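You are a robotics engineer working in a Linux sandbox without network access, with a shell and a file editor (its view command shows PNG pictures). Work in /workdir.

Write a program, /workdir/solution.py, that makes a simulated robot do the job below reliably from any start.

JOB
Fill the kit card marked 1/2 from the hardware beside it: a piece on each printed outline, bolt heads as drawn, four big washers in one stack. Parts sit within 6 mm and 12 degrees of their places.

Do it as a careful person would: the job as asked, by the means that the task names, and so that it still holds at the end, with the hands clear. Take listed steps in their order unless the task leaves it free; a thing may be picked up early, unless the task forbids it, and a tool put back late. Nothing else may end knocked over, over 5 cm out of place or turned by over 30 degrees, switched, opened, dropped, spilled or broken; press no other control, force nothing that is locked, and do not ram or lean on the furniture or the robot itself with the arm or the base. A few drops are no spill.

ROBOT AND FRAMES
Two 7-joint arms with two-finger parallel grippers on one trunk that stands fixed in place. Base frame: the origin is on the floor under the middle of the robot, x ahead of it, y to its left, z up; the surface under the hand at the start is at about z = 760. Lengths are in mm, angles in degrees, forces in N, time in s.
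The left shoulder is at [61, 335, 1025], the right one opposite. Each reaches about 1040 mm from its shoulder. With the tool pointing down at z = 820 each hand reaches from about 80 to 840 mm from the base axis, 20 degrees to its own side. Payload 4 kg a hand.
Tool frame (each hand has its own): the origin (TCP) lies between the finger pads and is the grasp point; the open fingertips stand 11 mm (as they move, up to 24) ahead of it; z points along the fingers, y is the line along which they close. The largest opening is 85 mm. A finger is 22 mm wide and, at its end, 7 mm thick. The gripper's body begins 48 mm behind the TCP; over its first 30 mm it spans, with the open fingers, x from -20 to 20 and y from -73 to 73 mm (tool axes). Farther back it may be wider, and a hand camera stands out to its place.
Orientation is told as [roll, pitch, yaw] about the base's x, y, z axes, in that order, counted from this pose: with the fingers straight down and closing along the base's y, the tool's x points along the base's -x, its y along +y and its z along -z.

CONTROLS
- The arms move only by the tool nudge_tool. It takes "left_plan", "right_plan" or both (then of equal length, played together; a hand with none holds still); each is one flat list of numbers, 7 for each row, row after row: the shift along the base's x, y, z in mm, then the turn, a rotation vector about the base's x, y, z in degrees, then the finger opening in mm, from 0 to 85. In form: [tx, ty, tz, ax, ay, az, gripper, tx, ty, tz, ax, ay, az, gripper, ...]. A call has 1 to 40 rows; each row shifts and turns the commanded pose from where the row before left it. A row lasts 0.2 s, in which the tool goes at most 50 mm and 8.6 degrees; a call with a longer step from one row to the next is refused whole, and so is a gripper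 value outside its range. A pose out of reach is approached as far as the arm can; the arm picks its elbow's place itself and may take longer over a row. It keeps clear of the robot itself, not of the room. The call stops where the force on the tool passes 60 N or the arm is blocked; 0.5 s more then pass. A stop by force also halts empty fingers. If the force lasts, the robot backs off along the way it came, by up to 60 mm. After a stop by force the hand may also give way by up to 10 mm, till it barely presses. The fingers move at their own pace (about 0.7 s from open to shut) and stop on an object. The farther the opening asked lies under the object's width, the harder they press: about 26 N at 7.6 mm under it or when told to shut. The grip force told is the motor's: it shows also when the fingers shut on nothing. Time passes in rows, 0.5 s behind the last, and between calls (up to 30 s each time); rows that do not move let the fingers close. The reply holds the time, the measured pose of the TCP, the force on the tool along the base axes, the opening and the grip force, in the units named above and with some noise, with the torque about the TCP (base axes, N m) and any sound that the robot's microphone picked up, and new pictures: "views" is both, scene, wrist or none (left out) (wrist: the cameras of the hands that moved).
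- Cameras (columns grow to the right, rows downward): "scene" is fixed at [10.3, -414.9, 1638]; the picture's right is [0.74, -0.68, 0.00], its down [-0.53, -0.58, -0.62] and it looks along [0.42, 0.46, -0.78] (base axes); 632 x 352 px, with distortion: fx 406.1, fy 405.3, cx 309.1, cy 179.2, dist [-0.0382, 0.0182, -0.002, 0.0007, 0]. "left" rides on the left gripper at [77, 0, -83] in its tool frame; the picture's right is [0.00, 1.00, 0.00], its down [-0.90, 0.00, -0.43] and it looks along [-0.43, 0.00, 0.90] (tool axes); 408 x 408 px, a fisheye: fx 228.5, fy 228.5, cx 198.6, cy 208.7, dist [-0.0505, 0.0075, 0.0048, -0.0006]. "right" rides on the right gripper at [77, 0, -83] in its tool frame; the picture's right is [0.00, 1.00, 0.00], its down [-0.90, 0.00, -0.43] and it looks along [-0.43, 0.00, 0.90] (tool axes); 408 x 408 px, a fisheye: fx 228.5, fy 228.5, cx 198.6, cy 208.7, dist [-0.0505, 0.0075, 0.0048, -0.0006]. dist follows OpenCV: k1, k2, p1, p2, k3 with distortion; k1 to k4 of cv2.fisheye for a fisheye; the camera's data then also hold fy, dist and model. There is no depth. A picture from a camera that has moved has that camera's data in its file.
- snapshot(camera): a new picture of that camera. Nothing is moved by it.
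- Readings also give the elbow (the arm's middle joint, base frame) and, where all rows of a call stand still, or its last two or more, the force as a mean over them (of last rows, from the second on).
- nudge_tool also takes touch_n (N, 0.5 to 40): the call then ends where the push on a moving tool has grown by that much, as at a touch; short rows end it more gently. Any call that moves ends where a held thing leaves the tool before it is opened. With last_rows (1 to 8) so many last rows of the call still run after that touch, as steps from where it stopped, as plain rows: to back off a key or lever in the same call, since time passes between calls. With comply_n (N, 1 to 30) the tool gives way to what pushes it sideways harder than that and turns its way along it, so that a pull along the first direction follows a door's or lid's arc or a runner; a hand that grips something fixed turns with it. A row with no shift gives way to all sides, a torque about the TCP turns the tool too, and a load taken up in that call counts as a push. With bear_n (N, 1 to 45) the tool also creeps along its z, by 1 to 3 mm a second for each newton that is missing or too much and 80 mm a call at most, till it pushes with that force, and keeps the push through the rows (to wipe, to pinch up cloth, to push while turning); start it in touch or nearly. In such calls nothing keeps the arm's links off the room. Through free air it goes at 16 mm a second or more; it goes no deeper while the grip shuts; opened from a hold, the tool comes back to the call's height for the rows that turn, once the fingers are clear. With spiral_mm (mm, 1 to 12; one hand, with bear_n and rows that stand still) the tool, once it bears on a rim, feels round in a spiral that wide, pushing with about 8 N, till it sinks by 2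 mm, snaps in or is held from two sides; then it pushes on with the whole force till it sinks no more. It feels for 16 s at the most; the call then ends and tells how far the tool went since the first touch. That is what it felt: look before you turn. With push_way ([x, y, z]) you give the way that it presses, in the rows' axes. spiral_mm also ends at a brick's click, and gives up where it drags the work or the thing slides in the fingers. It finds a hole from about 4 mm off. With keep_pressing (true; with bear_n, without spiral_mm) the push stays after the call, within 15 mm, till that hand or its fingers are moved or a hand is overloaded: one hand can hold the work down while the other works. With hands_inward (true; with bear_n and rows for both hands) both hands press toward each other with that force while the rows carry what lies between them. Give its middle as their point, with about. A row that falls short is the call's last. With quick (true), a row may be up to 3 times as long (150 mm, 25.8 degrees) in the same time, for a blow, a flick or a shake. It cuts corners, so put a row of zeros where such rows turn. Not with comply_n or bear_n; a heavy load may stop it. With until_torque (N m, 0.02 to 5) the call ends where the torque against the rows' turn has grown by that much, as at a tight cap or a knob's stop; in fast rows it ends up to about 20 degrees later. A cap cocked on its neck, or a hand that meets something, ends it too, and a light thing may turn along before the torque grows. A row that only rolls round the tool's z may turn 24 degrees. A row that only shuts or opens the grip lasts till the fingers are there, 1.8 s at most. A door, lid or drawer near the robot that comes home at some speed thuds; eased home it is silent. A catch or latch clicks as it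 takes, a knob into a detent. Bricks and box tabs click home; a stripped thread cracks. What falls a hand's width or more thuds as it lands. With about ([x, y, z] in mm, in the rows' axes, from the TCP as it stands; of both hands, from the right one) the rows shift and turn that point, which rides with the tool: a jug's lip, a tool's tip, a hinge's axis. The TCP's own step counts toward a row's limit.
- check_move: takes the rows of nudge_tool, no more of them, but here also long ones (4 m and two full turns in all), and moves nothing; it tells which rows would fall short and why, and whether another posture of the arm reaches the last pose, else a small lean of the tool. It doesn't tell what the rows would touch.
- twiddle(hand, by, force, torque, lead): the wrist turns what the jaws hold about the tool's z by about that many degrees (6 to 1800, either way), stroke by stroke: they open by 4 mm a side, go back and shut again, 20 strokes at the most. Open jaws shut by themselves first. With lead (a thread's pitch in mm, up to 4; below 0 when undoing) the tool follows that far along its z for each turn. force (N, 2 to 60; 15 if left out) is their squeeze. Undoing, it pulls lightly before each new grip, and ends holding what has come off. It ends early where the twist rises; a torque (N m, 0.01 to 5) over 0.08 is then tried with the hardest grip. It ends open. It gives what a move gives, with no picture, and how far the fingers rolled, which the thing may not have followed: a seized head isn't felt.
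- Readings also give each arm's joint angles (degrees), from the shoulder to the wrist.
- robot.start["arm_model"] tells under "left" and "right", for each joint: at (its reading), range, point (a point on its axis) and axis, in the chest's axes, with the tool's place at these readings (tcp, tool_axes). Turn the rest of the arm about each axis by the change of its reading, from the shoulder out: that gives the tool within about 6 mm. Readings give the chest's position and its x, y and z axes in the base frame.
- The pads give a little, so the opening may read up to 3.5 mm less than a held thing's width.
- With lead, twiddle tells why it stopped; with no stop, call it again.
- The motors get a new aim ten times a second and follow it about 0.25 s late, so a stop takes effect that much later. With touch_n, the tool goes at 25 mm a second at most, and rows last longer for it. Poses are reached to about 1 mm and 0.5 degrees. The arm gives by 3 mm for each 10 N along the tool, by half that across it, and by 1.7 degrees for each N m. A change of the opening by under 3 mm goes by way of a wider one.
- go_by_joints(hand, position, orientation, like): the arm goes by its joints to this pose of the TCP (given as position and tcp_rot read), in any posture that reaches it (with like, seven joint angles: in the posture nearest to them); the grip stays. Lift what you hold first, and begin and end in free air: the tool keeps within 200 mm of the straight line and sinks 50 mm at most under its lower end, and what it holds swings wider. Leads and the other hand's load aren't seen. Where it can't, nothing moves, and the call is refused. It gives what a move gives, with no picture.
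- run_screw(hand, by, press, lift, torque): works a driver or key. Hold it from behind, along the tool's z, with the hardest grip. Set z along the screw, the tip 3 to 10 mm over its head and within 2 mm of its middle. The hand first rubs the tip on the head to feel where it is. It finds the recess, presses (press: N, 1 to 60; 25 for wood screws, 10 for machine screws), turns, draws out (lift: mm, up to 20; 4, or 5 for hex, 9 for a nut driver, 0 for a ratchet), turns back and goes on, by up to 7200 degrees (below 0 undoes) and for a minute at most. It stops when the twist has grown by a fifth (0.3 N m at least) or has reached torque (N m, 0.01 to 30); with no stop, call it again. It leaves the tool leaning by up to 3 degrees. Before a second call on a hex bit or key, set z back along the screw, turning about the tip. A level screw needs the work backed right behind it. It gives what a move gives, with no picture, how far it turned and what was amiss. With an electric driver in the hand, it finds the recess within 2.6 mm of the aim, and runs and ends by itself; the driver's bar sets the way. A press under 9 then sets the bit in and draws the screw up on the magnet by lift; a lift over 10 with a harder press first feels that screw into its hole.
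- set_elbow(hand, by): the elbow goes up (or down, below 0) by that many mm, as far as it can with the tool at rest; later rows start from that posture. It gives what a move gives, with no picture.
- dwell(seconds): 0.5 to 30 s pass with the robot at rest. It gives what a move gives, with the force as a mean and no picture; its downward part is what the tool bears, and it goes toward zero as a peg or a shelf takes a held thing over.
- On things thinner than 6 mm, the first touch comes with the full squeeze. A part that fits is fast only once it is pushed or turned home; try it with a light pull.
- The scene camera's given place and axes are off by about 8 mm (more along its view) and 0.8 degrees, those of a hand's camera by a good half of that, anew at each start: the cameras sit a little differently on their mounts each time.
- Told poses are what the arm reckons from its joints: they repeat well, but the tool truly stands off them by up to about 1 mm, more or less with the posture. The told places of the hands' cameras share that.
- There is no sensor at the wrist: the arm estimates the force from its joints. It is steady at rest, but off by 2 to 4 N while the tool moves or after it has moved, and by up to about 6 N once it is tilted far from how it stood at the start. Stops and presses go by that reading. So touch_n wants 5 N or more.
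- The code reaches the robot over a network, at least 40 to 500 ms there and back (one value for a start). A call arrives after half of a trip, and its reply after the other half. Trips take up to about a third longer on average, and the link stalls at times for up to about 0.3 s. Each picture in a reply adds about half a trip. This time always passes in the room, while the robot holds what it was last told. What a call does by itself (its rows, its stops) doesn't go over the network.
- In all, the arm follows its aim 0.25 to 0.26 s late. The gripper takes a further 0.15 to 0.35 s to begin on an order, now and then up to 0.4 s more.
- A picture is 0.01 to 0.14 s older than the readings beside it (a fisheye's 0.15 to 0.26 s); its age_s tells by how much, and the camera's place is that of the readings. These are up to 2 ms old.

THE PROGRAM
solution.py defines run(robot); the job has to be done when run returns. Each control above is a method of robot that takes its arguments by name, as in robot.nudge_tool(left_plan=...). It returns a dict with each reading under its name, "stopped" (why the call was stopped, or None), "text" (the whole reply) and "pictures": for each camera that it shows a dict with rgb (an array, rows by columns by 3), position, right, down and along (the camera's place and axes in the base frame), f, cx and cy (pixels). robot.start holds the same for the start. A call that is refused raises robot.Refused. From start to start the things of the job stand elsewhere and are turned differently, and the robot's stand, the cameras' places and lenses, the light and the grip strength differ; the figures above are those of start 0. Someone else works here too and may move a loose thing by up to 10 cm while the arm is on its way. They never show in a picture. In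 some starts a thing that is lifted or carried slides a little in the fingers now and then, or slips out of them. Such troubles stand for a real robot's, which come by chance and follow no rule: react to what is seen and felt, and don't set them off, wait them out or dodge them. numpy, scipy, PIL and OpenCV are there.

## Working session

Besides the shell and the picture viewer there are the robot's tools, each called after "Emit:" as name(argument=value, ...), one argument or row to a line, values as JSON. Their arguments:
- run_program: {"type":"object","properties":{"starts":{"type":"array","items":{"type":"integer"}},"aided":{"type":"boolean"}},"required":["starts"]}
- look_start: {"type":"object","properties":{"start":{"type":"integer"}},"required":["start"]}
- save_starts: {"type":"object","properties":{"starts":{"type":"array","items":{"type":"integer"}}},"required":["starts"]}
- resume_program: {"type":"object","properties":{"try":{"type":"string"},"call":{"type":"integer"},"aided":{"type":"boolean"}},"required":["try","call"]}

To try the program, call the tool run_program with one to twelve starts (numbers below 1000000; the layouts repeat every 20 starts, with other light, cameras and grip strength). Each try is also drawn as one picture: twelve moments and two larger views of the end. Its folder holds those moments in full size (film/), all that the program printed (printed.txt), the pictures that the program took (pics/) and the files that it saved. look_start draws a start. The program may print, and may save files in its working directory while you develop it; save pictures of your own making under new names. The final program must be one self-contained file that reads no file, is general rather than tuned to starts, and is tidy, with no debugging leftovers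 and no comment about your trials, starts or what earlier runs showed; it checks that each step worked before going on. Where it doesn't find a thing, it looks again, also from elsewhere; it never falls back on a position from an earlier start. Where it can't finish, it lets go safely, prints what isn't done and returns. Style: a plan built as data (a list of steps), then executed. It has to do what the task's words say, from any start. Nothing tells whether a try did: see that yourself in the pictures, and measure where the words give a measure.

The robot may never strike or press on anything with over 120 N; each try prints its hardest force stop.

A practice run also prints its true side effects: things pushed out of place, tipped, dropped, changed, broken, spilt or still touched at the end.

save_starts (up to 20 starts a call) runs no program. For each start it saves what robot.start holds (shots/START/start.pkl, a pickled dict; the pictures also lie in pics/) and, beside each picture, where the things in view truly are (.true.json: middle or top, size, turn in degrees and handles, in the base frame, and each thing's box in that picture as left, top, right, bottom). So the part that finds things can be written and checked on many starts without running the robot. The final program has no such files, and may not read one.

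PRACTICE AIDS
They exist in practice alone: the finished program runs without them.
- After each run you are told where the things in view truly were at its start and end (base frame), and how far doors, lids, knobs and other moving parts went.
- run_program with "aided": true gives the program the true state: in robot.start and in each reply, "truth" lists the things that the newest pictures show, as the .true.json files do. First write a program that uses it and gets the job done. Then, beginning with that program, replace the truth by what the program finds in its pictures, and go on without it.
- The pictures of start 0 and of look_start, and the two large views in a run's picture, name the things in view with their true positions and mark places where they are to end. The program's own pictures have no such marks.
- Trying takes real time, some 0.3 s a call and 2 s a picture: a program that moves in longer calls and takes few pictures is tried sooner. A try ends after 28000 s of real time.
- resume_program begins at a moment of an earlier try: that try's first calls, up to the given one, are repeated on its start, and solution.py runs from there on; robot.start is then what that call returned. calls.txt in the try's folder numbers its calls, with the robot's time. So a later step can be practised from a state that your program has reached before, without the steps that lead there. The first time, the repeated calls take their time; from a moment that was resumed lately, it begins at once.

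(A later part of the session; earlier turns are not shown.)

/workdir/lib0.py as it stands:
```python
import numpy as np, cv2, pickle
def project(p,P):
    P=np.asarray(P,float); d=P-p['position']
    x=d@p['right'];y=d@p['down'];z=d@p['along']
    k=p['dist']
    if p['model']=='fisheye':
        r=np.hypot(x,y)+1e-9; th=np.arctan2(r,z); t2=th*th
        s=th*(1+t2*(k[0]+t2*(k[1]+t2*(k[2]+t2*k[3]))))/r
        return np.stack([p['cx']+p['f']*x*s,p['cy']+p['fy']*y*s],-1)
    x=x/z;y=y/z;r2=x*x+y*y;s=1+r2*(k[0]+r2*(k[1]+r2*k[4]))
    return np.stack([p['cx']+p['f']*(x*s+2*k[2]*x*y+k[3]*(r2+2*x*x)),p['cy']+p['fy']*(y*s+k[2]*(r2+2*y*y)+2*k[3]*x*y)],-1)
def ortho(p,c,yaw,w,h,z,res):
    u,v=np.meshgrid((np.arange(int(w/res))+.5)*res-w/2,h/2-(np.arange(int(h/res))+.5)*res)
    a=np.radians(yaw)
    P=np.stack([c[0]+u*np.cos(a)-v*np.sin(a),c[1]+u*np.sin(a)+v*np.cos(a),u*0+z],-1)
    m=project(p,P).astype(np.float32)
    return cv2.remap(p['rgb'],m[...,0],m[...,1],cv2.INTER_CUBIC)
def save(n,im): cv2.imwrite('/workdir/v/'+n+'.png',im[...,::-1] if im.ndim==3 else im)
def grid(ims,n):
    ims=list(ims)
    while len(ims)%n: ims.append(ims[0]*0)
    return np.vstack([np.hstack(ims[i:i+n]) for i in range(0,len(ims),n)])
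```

View /workdir/v/a.png

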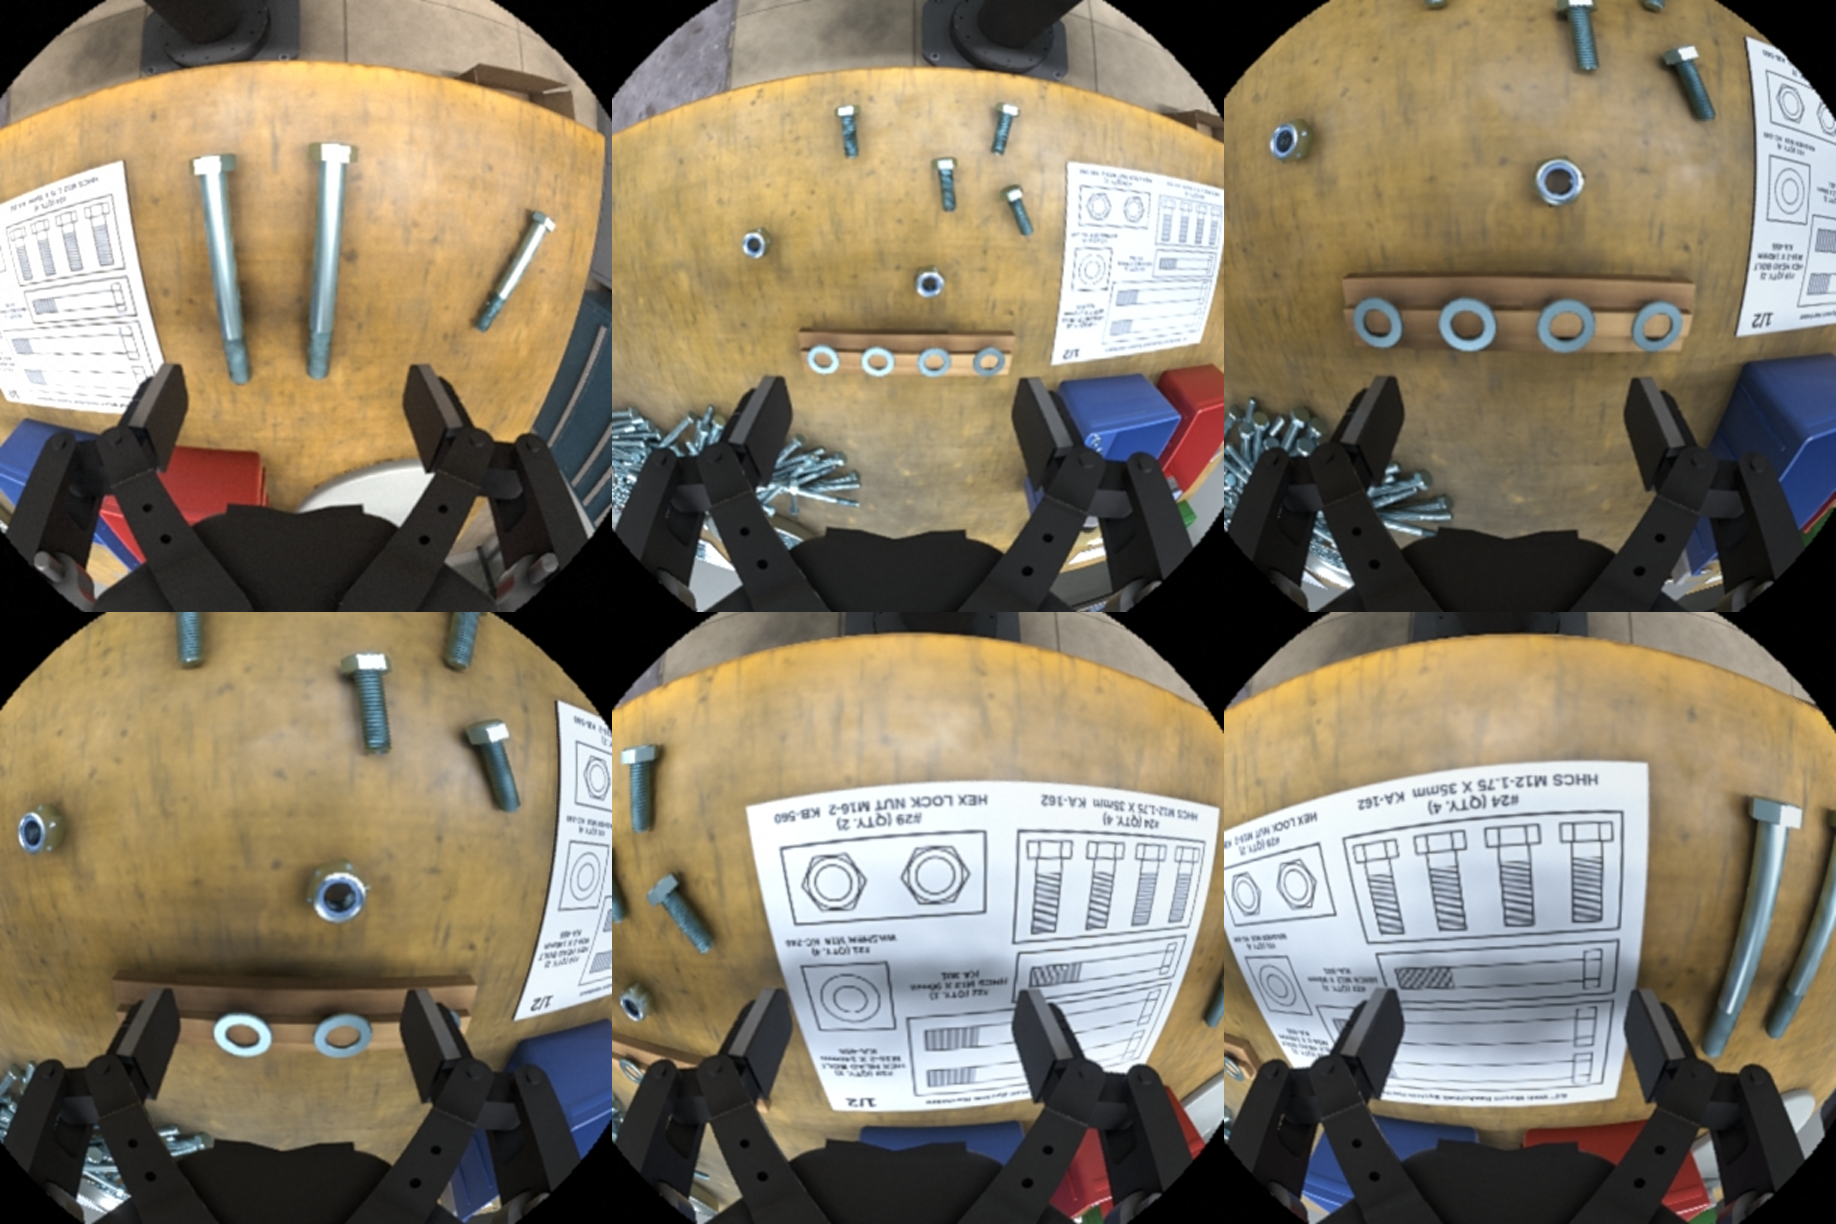

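View /workdir/v/b.png

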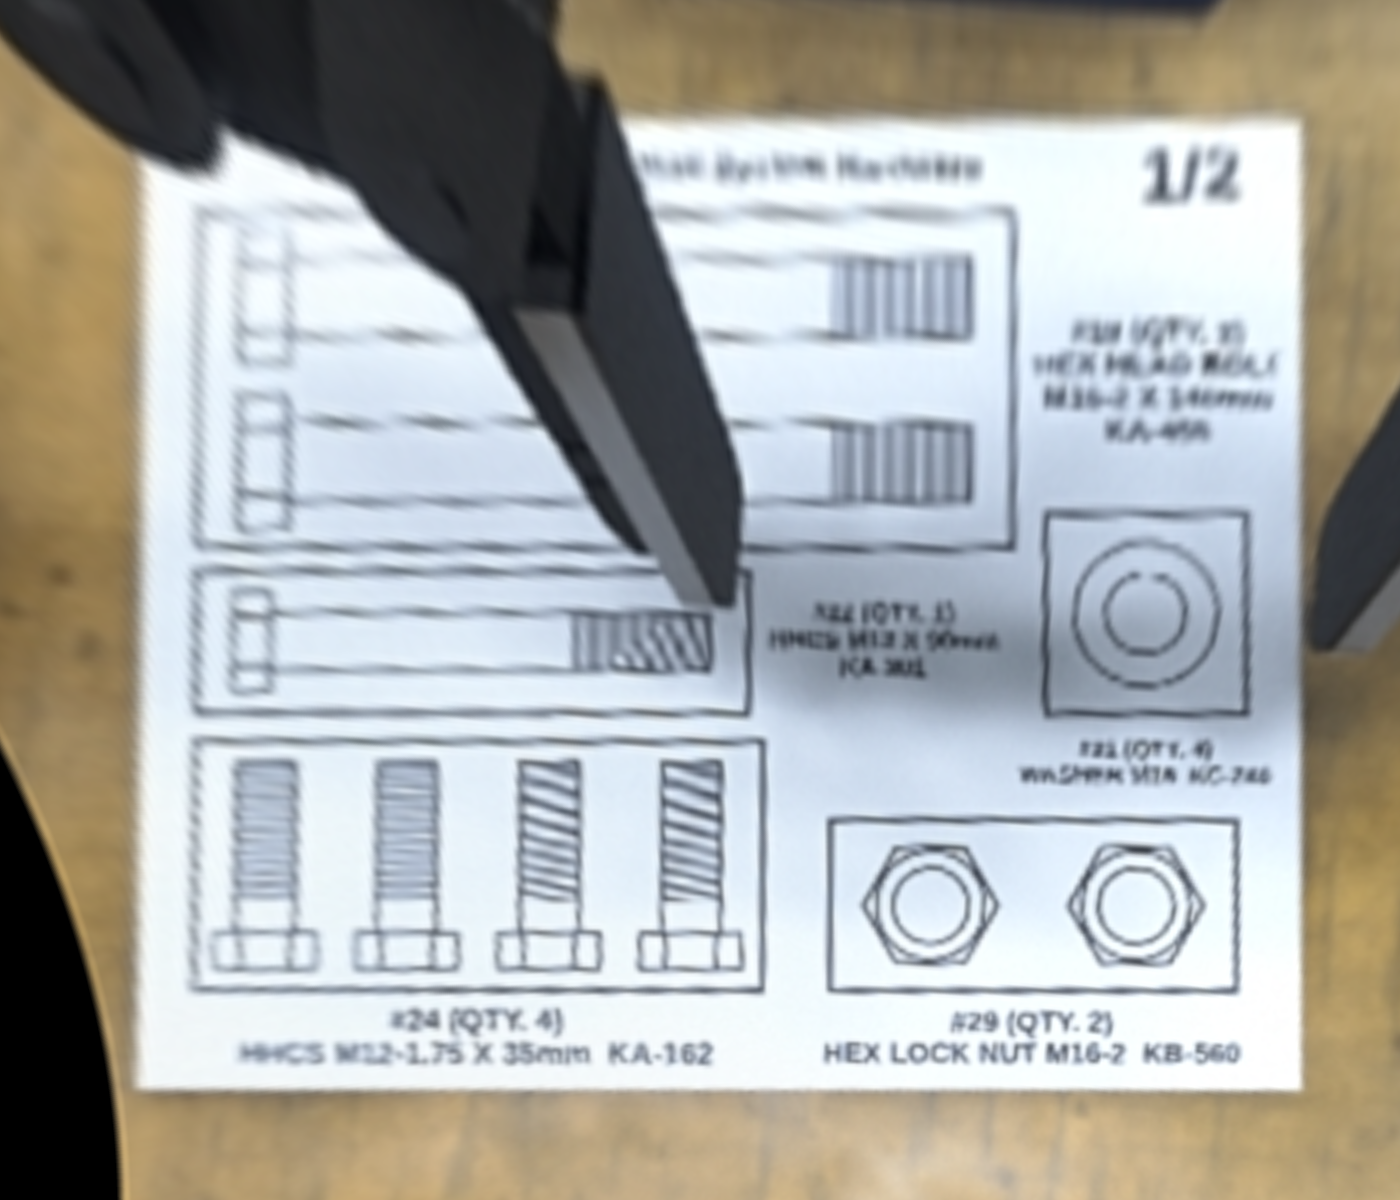

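```bash
cd /workdir; cat > cal0.py <<'E'
from lib0 import *
from scipy.spatial.transform import Rotation as Rot
from scipy.optimize import least_squares
from scipy.ndimage import map_coordinates
DOWN=np.diag([-1.,1,-1])
L=pickle.load(open('runs/003_start1/log.pkl','rb'))
for r in L:
    print(r['time_s'],r['left_position'],r['right_position'],[t['centre'] for t in r.get('truth',[]) if 'card' in t['name']])
L=pickle.load(open('runs/003_start0/log.pkl','rb'))
V=[r['pictures']['right'] for r in L[6:]]
for r in L[6:]:
    p=r['pictures']['right']; Rt=Rot.from_euler('xyz',r['right_tcp_rot'],degrees=True).as_matrix()@DOWN
    print(np.round(Rt.T@(p['position']-r['right_position']),2),np.round(Rt.T@p['along'],4),p['age_s'])
def px(a,b): return [(a-720)*.2045,(603-b)*.2045]
boxes=np.array([px(197,548)+px(1015,212),px(196,713)+px(749,570),px(194,990)+px(763,740),px(830,991)+px(1238,820),px(1047,715)+px(1248,513)])
def corr(p,m):
    A=np.stack([p['right'],p['down'],p['along']],1); B=A@Rot.from_rotvec(np.radians(m[3:6])).as_matrix()
    q=dict(p); q.update(position=p['position']+A@m[:3],right=B[:,0],down=B[:,1],along=B[:,2]); 
    if len(m)>6: q.update(f=p['f']+m[6],fy=p['fy']+m[6],cx=p['cx']+m[7],cy=p['cy']+m[8])
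    return q
def pts(boxes):
    P=[];N=[]
    for (a,b,c,d),(a0,b0,c0,d0) in zip(boxes,boxes0):
        for u in np.arange(a0+4,c0-3,4): P+=[(u,b),(u,d)];N+=[(0,1)]*2
        for v in np.arange(b0+4,d0-3,4): P+=[(a,v),(c,v)];N+=[(1,0)]*2
    return np.array(P),np.array(N,float)
boxes0=boxes.copy()
def world(c,P):
    a=np.radians(c[2]);return np.stack([c[0]+P[...,0]*np.cos(a)-P[...,1]*np.sin(a),c[1]+P[...,0]*np.sin(a)+P[...,1]*np.cos(a),P[...,0]*0+763],-1)
def unproj(p,uv,z):
    x=(uv[...,0]-p['cx'])/p['f'];y=(uv[...,1]-p['cy'])/p['fy'];rd=np.hypot(x,y);th=rd.copy();k=p['dist']
    for _ in range(12): t2=th*th; th=rd/(1+t2*(k[0]+t2*(k[1]+t2*(k[2]+t2*k[3]))))
    d=(np.sin(th)*x/rd)[...,None]*p['right']+(np.sin(th)*y/rd)[...,None]*p['down']+np.cos(th)[...,None]*p['along']
    return p['position']+d*((z-p['position'][2])/d[...,2])[...,None]
card=np.array([514,-2,-86.])
A=np.stack([V[0][k] for k in('right','down','along')],1)
m=np.r_[A.T@[0,3,2.5],0,0,0,0,0,0]
for it,rng in enumerate([2.4,2.4,2,1.5,1.5,1.5]):
    P,N=pts(boxes); obs=[]
    t=np.arange(-rng-1.2,rng+1.21,.1)
    for p in V:
        q=corr(p,m); g=p['rgb'].astype(float).mean(2)
        S=P[:,None,None]+N[:,None,None]*t[None,:,None,None]+N[:,None,None,::-1]*np.linspace(-2,2,7)[None,None,:,None]
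        uv=project(q,world(card,S)); pr=map_coordinates(g,[uv[...,1],uv[...,0]],order=3).mean(2)
        ridge=(pr[:,:-24]+pr[:,24:])/2-pr[:,12:-12]-abs(pr[:,:-24]-pr[:,24:])/2*0
        k=ridge.argmax(1); i=np.arange(len(k)); ok=(k>0)&(k<ridge.shape[1]-1)&(np.minimum(pr[i,k],pr[i,k+24])-pr[i,k+12]>15)&(pr[i,k]>100)
        obs.append((ok,uv[i,k+12,3][ok]))
    def res(x):
        c=np.r_[card[:2],x[9]]; b=x[10:].reshape(-1,4) if it>2 else boxes0; P,N=pts(b); out=[]
        for p,(ok,uv) in zip(V,obs):
            W=unproj(corr(p,x[:9]),uv,763); n=world(np.r_[0,0,c[2]],N[ok])[:,:2]
            out.append(((W-world(c,P[ok]))[:,:2]*n).sum(1))
        res.o=out
        return np.concatenate(out+[x[6:9]*(10 if it<5 else .1),(x[10:]-boxes0.ravel())*.05])
    s=least_squares(res,np.r_[m,card[2],boxes.ravel()],loss='soft_l1',f_scale=.2)
    m=s.x[:9];card[2]=s.x[9];boxes=s.x[10:].reshape(-1,4)
    print(np.round(m,2),card,[f'{len(o)}:{np.median(abs(o)):.2f}' for o in res.o])
    if it==4: print(boxes.round(2)); keep=m.copy()
ims=np.array([ortho(corr(p,keep),card,card[2],260,220,763,.2) for p in V[1:-1]]).astype(float)
g=ims.mean(3); w=np.array([cv2.erode((cv2.GaussianBlur(x,(0,0),8)>120).astype(np.float32),np.ones((41,41)))+1e-3 for x in g])
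im=(ims*w[...,None]).sum(0)/w.sum(0)[...,None]
save('b',im.astype(np.uint8)); np.save('cardavg.npy',im)
E
python3 cal0.py
```

```text
2.8 [376.7, 174.0, 960.2] [476.4, -448.2, 1091.6] [[427.0, -96.0, 761.0]]
4.8 [406.1, 123.7, 870.0] [476.5, -448.3, 1091.6] [[427.0, -96.0, 761.0]]
7.1 [406.1, 123.8, 870.2] [427.1, -355.8, 949.8] [[427.0, -96.0, 761.0]]
9.3 [406.6, 123.7, 870.0] [546.7, -391.5, 849.7] [[427.0, -96.0, 761.0]]
11.0 [406.6, 123.7, 870.0] [506.4, -391.6, 820.0] [[427.0, -96.0, 761.0]]
12.8 [406.6, 123.7, 870.0] [506.7, -391.4, 899.9] [[427.0, -96.0, 761.0]]
15.6 [406.5, 123.9, 870.0] [447.7, -96.0, 930.7] [[427.0, -96.0, 761.0]]
17.3 [406.6, 123.7, 870.0] [447.5, -96.3, 870.2] [[427.0, -96.0, 761.0]]
19.2 [406.6, 123.7, 870.1] [407.9, -156.4, 810.6] [[427.0, -96.0, 761.0]]
21.0 [406.5, 123.8, 870.0] [407.3, -96.5, 810.5] [[427.0, -96.0, 761.0]]
22.7 [406.5, 123.8, 869.9] [407.4, -36.2, 810.8] [[456.0, -143.0, 761.0]]
24.4 [406.7, 123.8, 870.1] [482.5, -36.3, 810.3] [[456.0, -144.0, 761.0]]
26.2 [406.7, 123.7, 870.1] [482.3, -96.4, 810.5] [[456.0, -144.0, 761.0]]
27.9 [406.7, 123.8, 870.1] [482.3, -156.3, 810.0] [[456.0, -144.0, 761.0]]
30.3 [406.5, 123.9, 870.0] [427.6, -96.5, 950.3] [[456.0, -144.0, 761.0]]
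[ 77.    0.5 -81.9] [-4.307e-01  1.000e-04  9.026e-01] 0.17
[ 76.9   0.4 -81.8] [-4.307e-01  7.000e-04  9.025e-01] 0.189
[ 76.96   0.3  -81.93] [-4.295e-01  9.000e-04  9.031e-01] 0.18
[ 76.96   0.2  -81.73] [-4.292e-01  2.000e-04  9.033e-01] 0.172
[ 77.3   0.2 -82. ] [-4.309e-01 -1.000e-04  9.024e-01] 0.167
[ 76.9   0.5 -82. ] [-4.302e-01  4.000e-04  9.028e-01] 0.189
[ 77.06   0.4  -81.93] [-0.4296  0.0012  0.903 ] 0.194
[ 77.    0.3 -81.7] [-4.310e-01  9.000e-04  9.023e-01] 0.176
[ 76.96   0.5  -82.13] [-4.293e-01  7.000e-04  9.032e-01] 0.192
[ 2.22 -0.93 -3.32 -0.16  0.14 -0.04  0.01  0.01 -0.  ] [514.          -2.         -85.88881111] ['305:0.36', '336:0.16', '304:0.20', '297:0.18', '285:0.17', '320:0.16', '346:0.20', '228:0.25', '287:0.47']
[ 2.19 -1.02 -3.35 -0.18  0.15 -0.1   0.01  0.    0.  ] [514.          -2.         -85.83531893] ['321:0.37', '344:0.16', '302:0.27', '297:0.23', '297:0.18', '321:0.18', '347:0.23', '339:0.19', '286:0.51']
[ 2.2  -1.02 -3.34 -0.18  0.15 -0.1   0.01  0.    0.  ] [514.          -2.         -85.83277815] ['322:0.38', '344:0.19', '304:0.30', '299:0.20', '296:0.19', '321:0.19', '347:0.20', '339:0.20', '287:0.50']
[ 2.76 -1.65 -3.7  -0.25  0.2  -0.1   0.06  0.02  0.05] [514.          -2.         -85.96391409] ['321:0.41', '344:0.12', '303:0.21', '299:0.14', '294:0.16', '321:0.11', '347:0.21', '339:0.18', '283:0.38']
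[ 2.81 -1.64 -3.72 -0.25  0.2  -0.1   0.09  0.02  0.06] [514.          -2.         -85.96263629] ['320:0.41', '348:0.10', '301:0.20', '301:0.18', '294:0.19', '320:0.10', '347:0.20', '340:0.20', '284:0.39']
[[-107.99   10.94   59.21   80.  ]
 [-107.93  -23.02    5.29    6.08]
 [-107.9   -79.82    8.3   -28.87]
 [  22.15  -79.69  105.01  -44.78]
 [  66.02  -23.    107.02   18.06]]
[ 2.92 -1.54 -3.93 -0.35  0.6  -0.08  0.32  1.65  0.54] [514.          -2.         -85.96713745] ['319:0.42', '348:0.11', '303:0.19', '300:0.15', '294:0.16', '320:0.09', '347:0.21', '340:0.14', '280:0.38']
```

View /workdir/v/b.png

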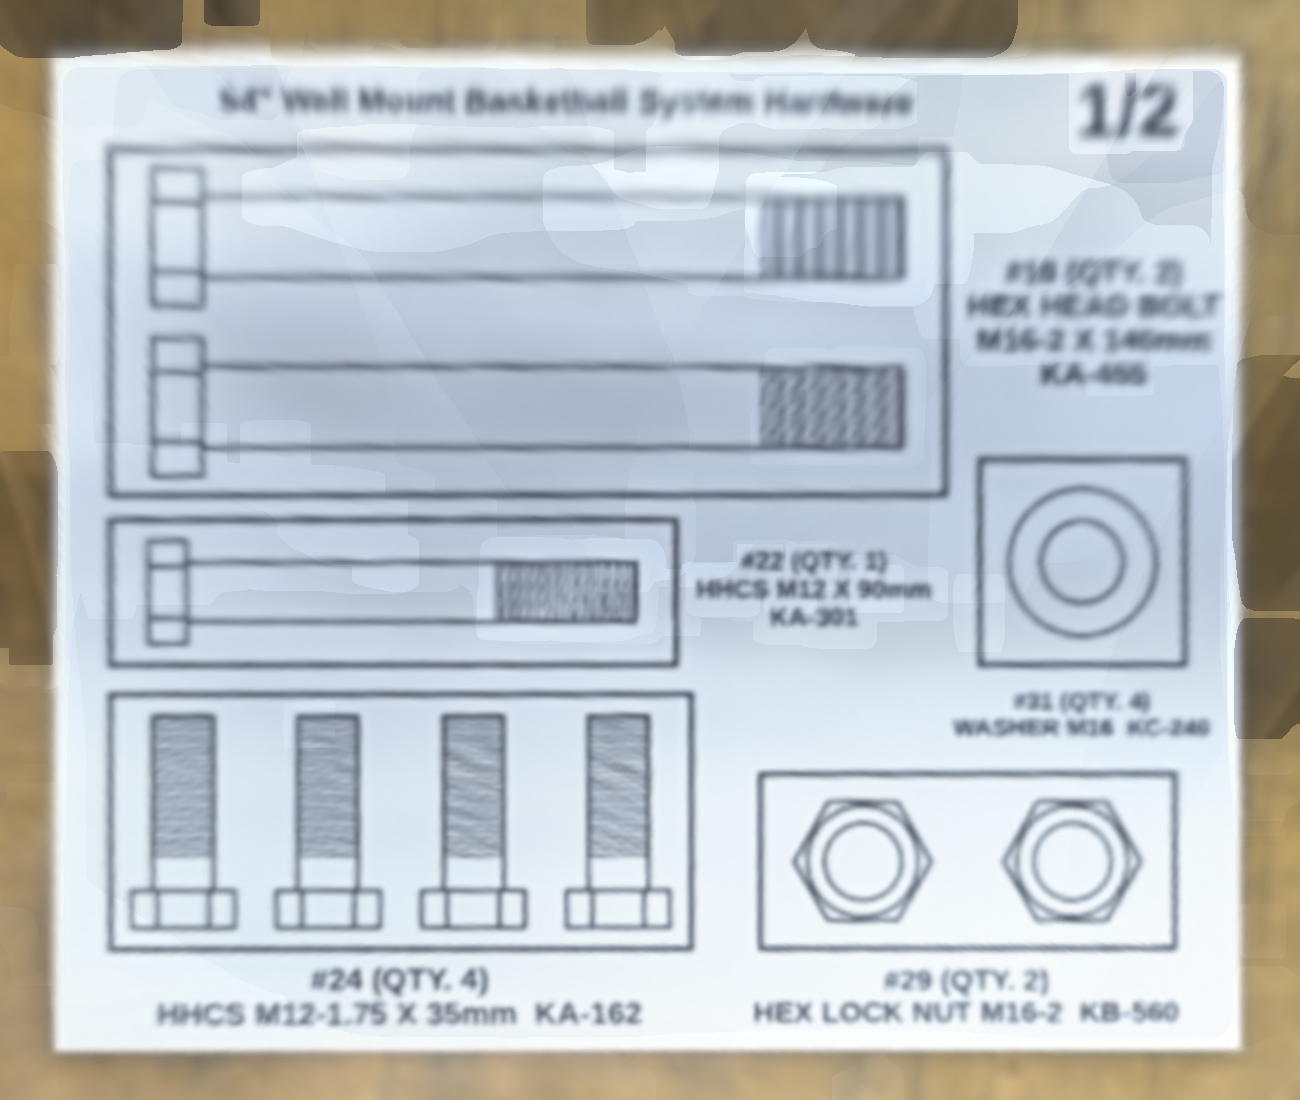

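```bash
cd /workdir; cat > solution.py <<'E'
import numpy as np, pickle
from scipy.spatial.transform import Rotation as R
def run(robot):
    log=[robot.start]; out=open('out.txt','w')
    def go(h,p,dy=0,g=85,views='none',step=40,rot=None,**k):
        d=np.array(p,float)-log[-1][h+'_position']
        rv=np.array([0,0,dy]) if rot is None else np.array(rot)
        n=int(max(1,np.ceil(np.linalg.norm(d)/step),np.ceil(np.linalg.norm(rv)/8.4)))
        rows=[*(d/n),*(rv/n),g]*n+[0,0,0,0,0,0,g]*2
        r=robot.nudge_tool(**{h+'_plan':[float(x) for x in rows]},views=views,**k)
        return rep(h,r,p)
    def rep(h,r,p=None):
        print(h,r['time_s'],p,r[h+'_position'],r[h+'_tcp_rot'],r.get(h+'_mean force',r[h+'_contact_force']),r[h+'_gripper_width'],r[h+'_joint angles'],r[h+'_elbow'],r['stopped'],file=out,flush=True); log.append(r); return r
    go('right',[480,-320,930],-180)
    rep('right',robot.set_elbow(hand='right',by=200))
    for g in (0,31):
        go('right',[480,-320,795],0,g)
        r=go('right',[480,-320,775],0,g,step=1,touch_n=8)
        print(r['text'],file=out) if g==0 else 0
        for z in (783,784,785,786,788): go('right',[480,-320,z],0,g)
    go('right',[480,-320,930],0,85)
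    go('left',[450,200,930],180)
    rep('left',robot.set_elbow(hand='left',by=200))
    go('left',[450,150,900],0,20)
    go('right',[450,-200,1000],90)
    go('right',[450,-130,1040],rot=[65,0,0],views='both')
    go('left',[450,150,900],-90,20,views='both')
    go('left',[450,150,900],-90,20)
    go('left',[450,150,900],-30,20)
    go('left',[450,150,900],-30,20)
    go('left',[450,150,900],240,20)
    pickle.dump(log,open('log.pkl','wb'))
E
```

```text
(no output)
```

Emit:
run_program(
  starts=[0],
  aided=true,
)

```text
start 0: the program ran to its end; ended at 67 s after 27 calls; force stops 0; side effects: none; picture: runs/004_start0/film.png
truly, at the start (base frame, mm): pivot hardware card middle [514.0, -2.0, 761.0], turned -86.0 degrees; thick pivot bolt middle [485.0, 175.0, 770.0], turned 3.0 degrees; thick pivot bolt middle [480.0, 235.0, 770.0], turned -2.0 degrees; handle bolt middle [477.0, 371.0, 768.0], turned -24.0 degrees; stubby bolt middle [403.0, -187.0, 768.0], turned -11.0 degrees; stubby bolt middle [451.0, -230.0, 768.0], turned 8.0 degrees; stubby bolt middle [408.0, -305.0, 768.0], turned 4.0 degrees; stubby bolt middle [470.0, -171.0, 768.0], turned 28.0 degrees; big lock nut middle [532.0, -242.0, 768.0], turned 164.0 degrees; big lock nut middle [495.0, -390.0, 768.0], turned 37.0 degrees; big washer middle [603.0, -187.0, 781.0], turned -91.0 degrees; big washer middle [603.0, -237.0, 781.0], turned -91.0 degrees; big washer middle [602.0, -287.0, 781.0], turned -91.0 degrees; big washer middle [602.0, -337.0, 781.0], turned -91.0 degrees; washer strip middle [602.0, -262.0, 770.0], turned -91.0 degrees; battery fan vanes middle [789.0, 292.0, 1025.0], turned to 0.0 degrees (shut 0.0, open 180.0)
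truly, at the end (base frame, mm): pivot hardware card middle [514.0, -2.0, 761.0], turned -86.0 degrees; thick pivot bolt middle [485.0, 175.0, 770.0], turned 3.0 degrees; thick pivot bolt middle [480.0, 235.0, 770.0], turned -2.0 degrees; handle bolt middle [477.0, 371.0, 768.0], turned -24.0 degrees; stubby bolt middle [403.0, -187.0, 768.0], turned -11.0 degrees; stubby bolt middle [451.0, -230.0, 768.0], turned 8.0 degrees; stubby bolt middle [408.0, -305.0, 768.0], turned 4.0 degrees; stubby bolt middle [470.0, -171.0, 768.0], turned 28.0 degrees; big lock nut middle [532.0, -242.0, 768.0], turned 164.0 degrees; big lock nut middle [495.0, -390.0, 768.0], turned 37.0 degrees; big washer middle [603.0, -187.0, 781.0], turned -91.0 degrees; big washer middle [603.0, -237.0, 781.0], turned -91.0 degrees; big washer middle [602.0, -287.0, 781.0], turned -91.0 degrees; big washer middle [602.0, -337.0, 781.0], turned -91.0 degrees; rusty small nut middle [725.0, 145.0, 769.0], turned 135.0 degrees; reject bin middle [740.0, 125.0, 805.0], turned 90.0 degrees
truly, parts that move: battery fan vanes turns from 0 (shut) to 180 (open) degrees: 0 at the start, 0 to 0 on the way, 0 at the end
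```

```bash
cd /workdir; grep -E "^(left|right) [0-9]" runs/004_start0/out.txt; grep -vE "^(left|right)|^chest" runs/004_start0/out.txt; python3 -c "
from lib0 import *
L=pickle.load(open('runs/004_start0/log.pkl','rb'))
ims=[]
for r in L[1:]:
    if not r['pictures']: continue
    p=r['pictures']['right']; c=np.array(r['left_position'])
    u,v=np.meshgrid(np.arange(-150,150,.4),np.arange(300,-40,-.4))
    m=project(p,np.stack([c[0]+u,c[1]+0*u,c[2]+v],-1)).astype(np.float32)
    im=cv2.remap(p['rgb'],m[...,0],m[...,1],cv2.INTER_CUBIC); im=(255*(im/255.)**.6).astype(np.uint8)
    for a in range(-100,150,50): cv2.line(im,(int((a+150)/.4),0),(int((a+150)/.4),900),(255,0,0),1)
    for a in range(0,300,50): cv2.line(im,(0,int((300-a)/.4)),(900,int((300-a)/.4)),(255,0,0),1)
    ims.append(im)
save('a',np.hstack(ims))
"
```

```text
right 5.5 [480, -320, 930] [480.8, -321.1, 928.7] [-0.1, -0.1, -180.0] [0.52, 0.26, 1.04] 85.1 [-17.5, 24.9, -25.8, 100.9, 12.5, 57.1, -13.0] [225.0, -387.9, 1407.7] None
right 7.0 None [480.7, -321.0, 928.8] [-0.1, -0.1, -179.9] [-0.4, 0.8, 1.2] 85.1 [-8.2, 23.2, -12.6, 101.2, 5.8, 56.3, -6.5] [222.0, -359.1, 1411.9] None
right 9.0 [480, -320, 795] [479.1, -320.0, 795.2] [-0.3, 0.0, -179.9] [-0.23, 0.67, -1.84] 0.0 [-5.6, 36.3, -9.4, 110.5, 9.5, 34.0, -9.8] [305.9, -360.1, 1365.1] None
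right 13.0 [480, -320, 775] [479.5, -319.9, 784.0] [-0.3, 0.0, -179.9] [0.4, -0.9, 0.4] 0.0 [-5.2, 37.7, -8.9, 110.8, 9.7, 32.3, -10.1] [314.9, -359.1, 1359.0] stopped in row 16 (right hand): the force on the tool changed by as much as was asked; the commanded pose now lies on the row's line, as far along as the tool got
right 14.4 [480, -320, 783] [479.8, -320.2, 784.0] [-0.3, 0.0, -179.9] [-1.07, 0.23, 2.42] 0.0 [-5.3, 37.7, -9.0, 110.7, 9.7, 32.4, -10.0] [315.0, -358.9, 1358.2] None
right 15.7 [480, -320, 784] [479.8, -320.2, 784.0] [-0.3, 0.0, -179.9] [-0.9, 0.35, 2.61] 0.0 [-5.3, 37.7, -9.0, 110.7, 9.7, 32.4, -10.0] [315.0, -358.9, 1358.2] None
right 17.1 [480, -320, 785] [480.5, -319.4, 784.0] [-0.2, 0.0, -179.9] [-0.12, -0.16, 1.05] 0.0 [-5.1, 37.7, -8.9, 110.6, 9.7, 32.4, -10.1] [315.0, -357.9, 1358.0] None
right 18.4 [480, -320, 786] [479.7, -320.1, 786.1] [-0.3, 0.0, -179.9] [0.38, -0.56, 0.31] 0.0 [-5.3, 37.4, -9.0, 110.7, 9.7, 32.6, -10.0] [312.9, -359.0, 1360.0] None
right 19.8 [480, -320, 788] [480.6, -320.9, 788.1] [-0.3, 0.0, -179.9] [-0.55, -0.47, 0.24] 0.0 [-5.4, 37.2, -9.1, 110.5, 9.6, 33.0, -9.8] [312.0, -359.2, 1359.9] None
right 21.2 [480, -320, 795] [480.0, -319.5, 794.2] [-0.3, 0.0, -179.9] [-0.25, -0.29, 0.1] 30.8 [-5.4, 36.4, -9.2, 110.3, 9.4, 33.9, -9.8] [307.1, -358.9, 1364.0] None
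right 25.2 [480, -320, 775] [479.8, -319.2, 783.4] [-0.2, -0.1, -180.0] [-0.9, 0.2, 1.4] 30.8 [-5.0, 37.7, -8.8, 110.7, 9.7, 32.3, -10.1] [314.9, -358.1, 1357.9] stopped in row 16 (right hand): the force on the tool changed by as much as was asked; the commanded pose now lies on the row's line, as far along as the tool got
right 26.7 [480, -320, 783] [480.2, -320.2, 783.6] [-0.2, 0.0, -179.9] [-0.94, 1.03, 3.29] 30.8 [-5.1, 37.7, -8.8, 110.7, 9.7, 32.3, -10.0] [314.9, -358.1, 1357.9] None
right 28.0 [480, -320, 784] [480.1, -320.4, 783.7] [-0.2, 0.0, -180.0] [-0.76, 0.1, 1.67] 30.8 [-5.2, 37.7, -8.8, 110.7, 9.7, 32.3, -10.0] [314.9, -358.1, 1357.9] None
right 29.4 [480, -320, 785] [479.3, -319.6, 784.7] [-0.3, 0.0, -179.9] [-0.87, -0.29, 0.47] 30.8 [-5.1, 37.6, -8.8, 110.8, 9.6, 32.4, -10.0] [313.9, -357.9, 1359.0] None
right 30.8 [480, -320, 786] [480.0, -320.2, 785.7] [-0.3, 0.0, -179.9] [-0.05, -0.36, -0.21] 30.8 [-5.2, 37.5, -8.9, 110.6, 9.6, 32.6, -9.9] [313.8, -358.9, 1358.9] None
right 32.1 [480, -320, 788] [480.8, -319.4, 788.3] [-0.2, 0.0, -179.9] [0.1, -0.54, -0.21] 30.8 [-5.2, 37.2, -9.0, 110.4, 9.5, 33.1, -9.9] [312.0, -358.0, 1361.0] None
right 34.1 [480, -320, 930] [479.6, -320.4, 930.5] [0.2, -0.2, -179.9] [-0.38, 0.08, 0.04] 85.1 [-7.2, 22.9, -11.6, 101.1, 5.5, 56.7, -6.4] [221.0, -356.0, 1413.0] None
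left 39.7 [450, 200, 930] [450.0, 200.1, 930.7] [-0.3, 0.1, -179.9] [-0.22, 0.97, 0.28] 85.1 [23.8, 21.0, 7.1, 103.4, -2.7, 55.7, -15.7] [200.9, 274.0, 1417.1] None
left 40.9 None [450.0, 200.1, 930.7] [-0.3, 0.1, -179.9] [-0.5, 0.8, 0.8] 85.1 [23.8, 21.0, 7.1, 103.4, -2.7, 55.8, -15.7] [200.9, 274.0, 1417.1] None
left 42.9 [450, 150, 900] [449.8, 149.8, 899.9] [0.2, -0.1, -179.8] [-1.11, -0.94, 0.34] 19.6 [28.6, 25.6, 5.8, 102.6, -3.4, 51.9, -21.5] [223.0, 247.0, 1404.2] None
right 46.3 [450, -200, 1000] [449.5, -199.8, 999.4] [0.3, 0.0, -90.1] [-0.61, 0.29, -0.13] 85.1 [-7.1, 19.9, -34.7, 95.1, 12.2, 68.5, 59.5] [198.0, -354.2, 1422.0] None
right 49.1 [450, -130, 1040] [450.4, -130.5, 1040.6] [0.4, 65.0, -89.9] [-2.15, -1.64, 2.19] 85.1 [-50.5, 40.5, -59.3, 110.2, -40.6, 52.2, 116.2] [225.1, -543.1, 1347.9] None
left 52.7 [450, 150, 900] [450.1, 150.2, 899.7] [-0.1, 0.1, 89.9] [-0.53, 0.47, 0.42] 19.6 [13.5, 26.8, -15.6, 102.2, 8.7, 52.1, 57.3] [244.2, 292.1, 1401.0] None
left 56.3 [450, 150, 900] [450.0, 150.4, 900.3] [-0.1, -0.2, 0.4] [-0.48, 0.8, -0.21] 19.6 [-2.4, 31.5, -39.7, 101.7, 24.0, 55.3, 132.6] [275.9, 346.0, 1385.8] None
left 58.3 [450, 150, 900] [450.5, 149.8, 899.1] [-0.1, -0.1, -30.0] [-0.17, 0.27, -0.55] 19.6 [-7.0, 34.6, -48.0, 101.3, 29.8, 57.6, 157.5] [292.1, 366.0, 1374.2] None
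left 60.3 [450, 150, 900] [449.6, 149.8, 900.3] [-0.2, 0.0, -59.8] [0.09, 0.05, 0.26] 19.6 [-15.0, 43.1, -65.7, 100.9, 42.9, 65.5, 175.4] [331.1, 411.9, 1336.0] None
left 67.2 [450, 150, 900] [449.5, 150.0, 900.0] [0.1, 0.0, -179.8] [-0.95, 1.05, 0.69] 19.6 [21.0, 25.8, -5.0, 102.5, 2.7, 51.8, -27.4] [232.9, 269.8, 1404.0] None
time_s: 13.0
stopped in row 16 (right hand): the force on the tool changed by as much as was asked; the commanded pose now lies on the row's line, as far along as the tool gotTraceback (most recent call last):
  File "<string>", line 7, in <module>
    p=r['pictures']['right']; c=np.array(r['left_position'])
      ~~~~~~~~~~~~~^^^^^^^^^
KeyError: 'right'
```

View /workdir/v/a.png

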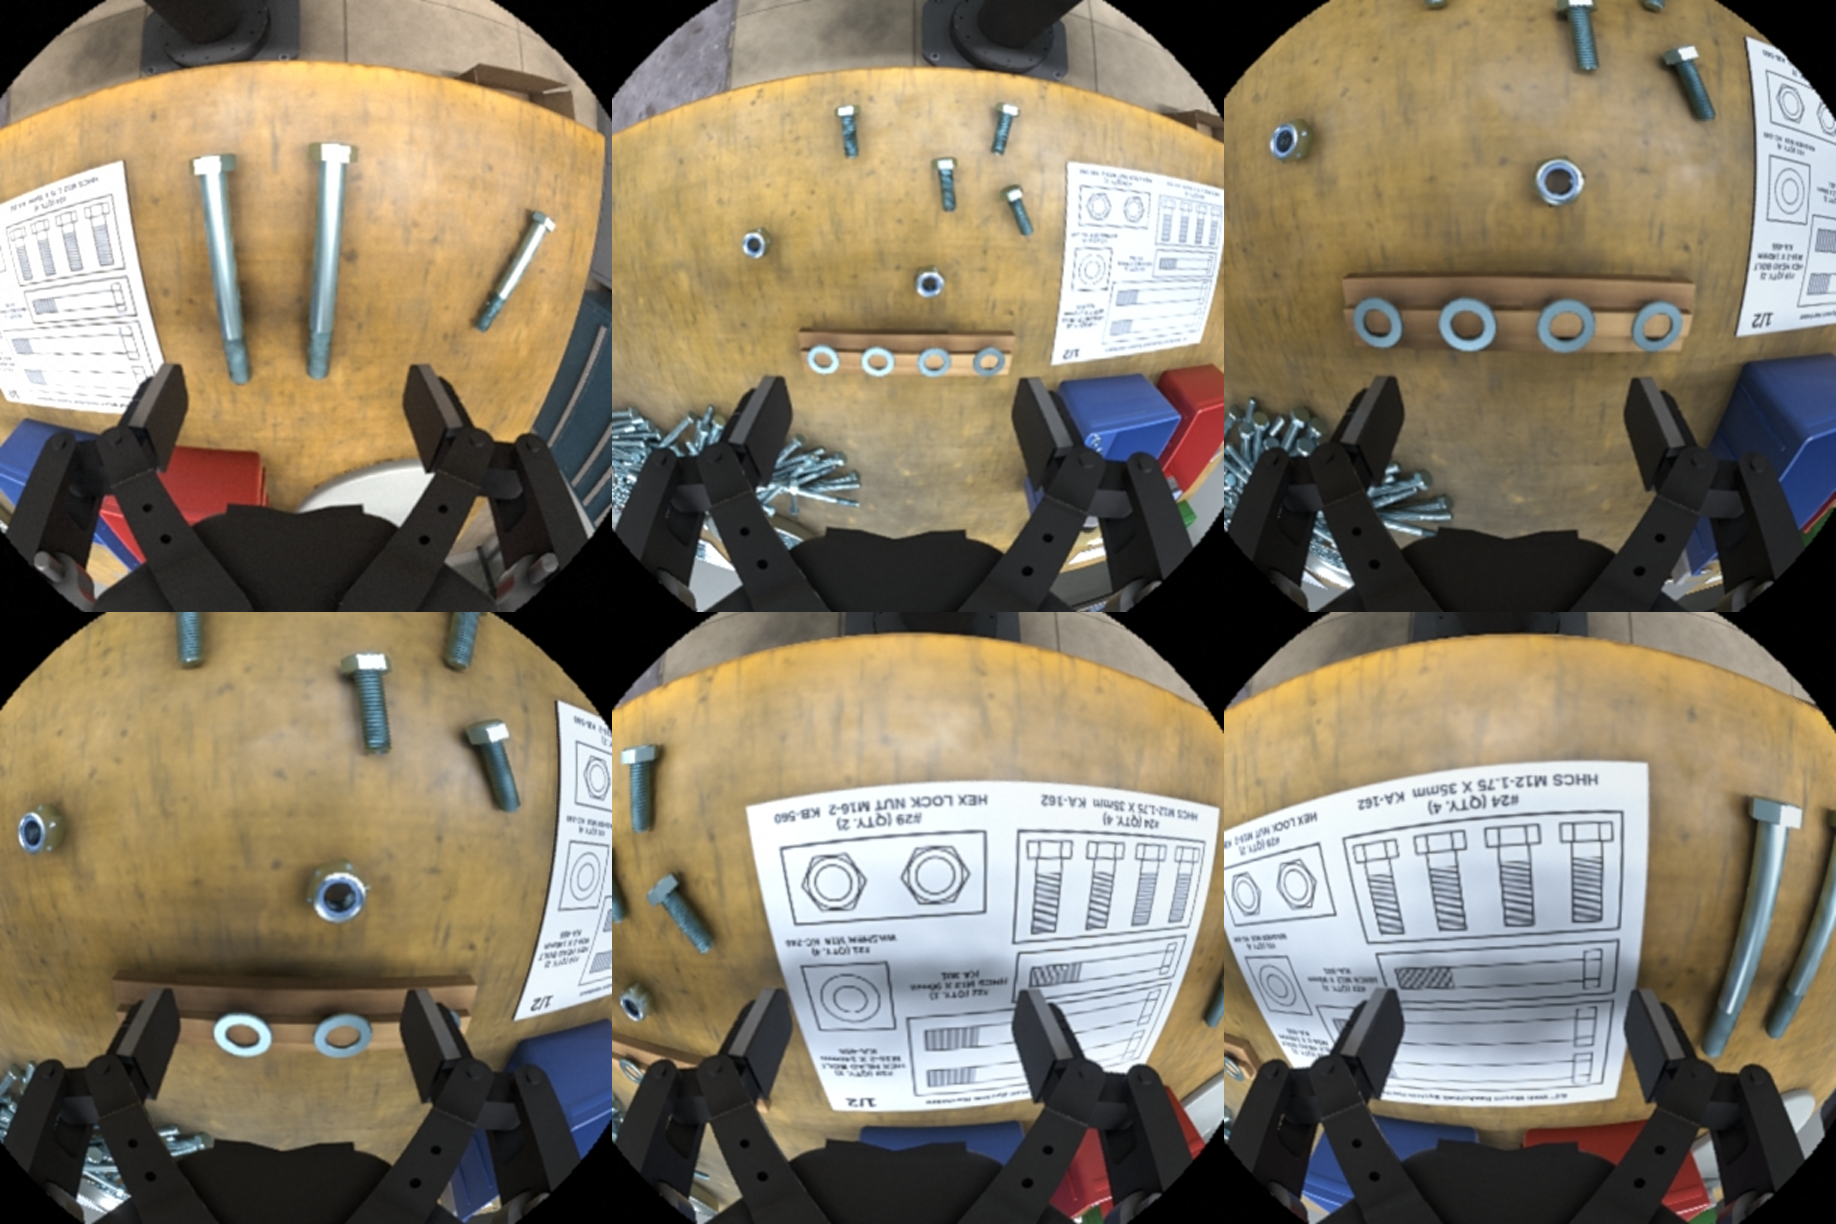

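```bash
cd /workdir; python3 -c "
from lib0 import *
L=pickle.load(open('runs/004_start0/log.pkl','rb'))
ims=[]
for r in L[1:]:
    if 'right' not in r['pictures']: continue
    p=r['pictures']['right']; c=np.array(r['left_position'])
    u,v=np.meshgrid(np.arange(-100,180,.5),np.arange(280,-40,-.5))
    m=project(p,np.stack([c[0]+u,c[1]+0*u,c[2]+v],-1)).astype(np.float32)
    im=cv2.remap(p['rgb'],m[...,0],m[...,1],cv2.INTER_CUBIC); im=(255*(im/255.)**.6).astype(np.uint8)
    for a in range(-50,180,50): cv2.line(im,(int((a+100)/.5),0),(int((a+100)/.5),900),(255,0,0),1)
    for a in range(0,280,50): cv2.line(im,(0,int((280-a)/.5)),(900,int((280-a)/.5)),(255,0,0),1)
    ims.append(im)
save('a',np.hstack(ims))
"
```

```text
(no output)
```

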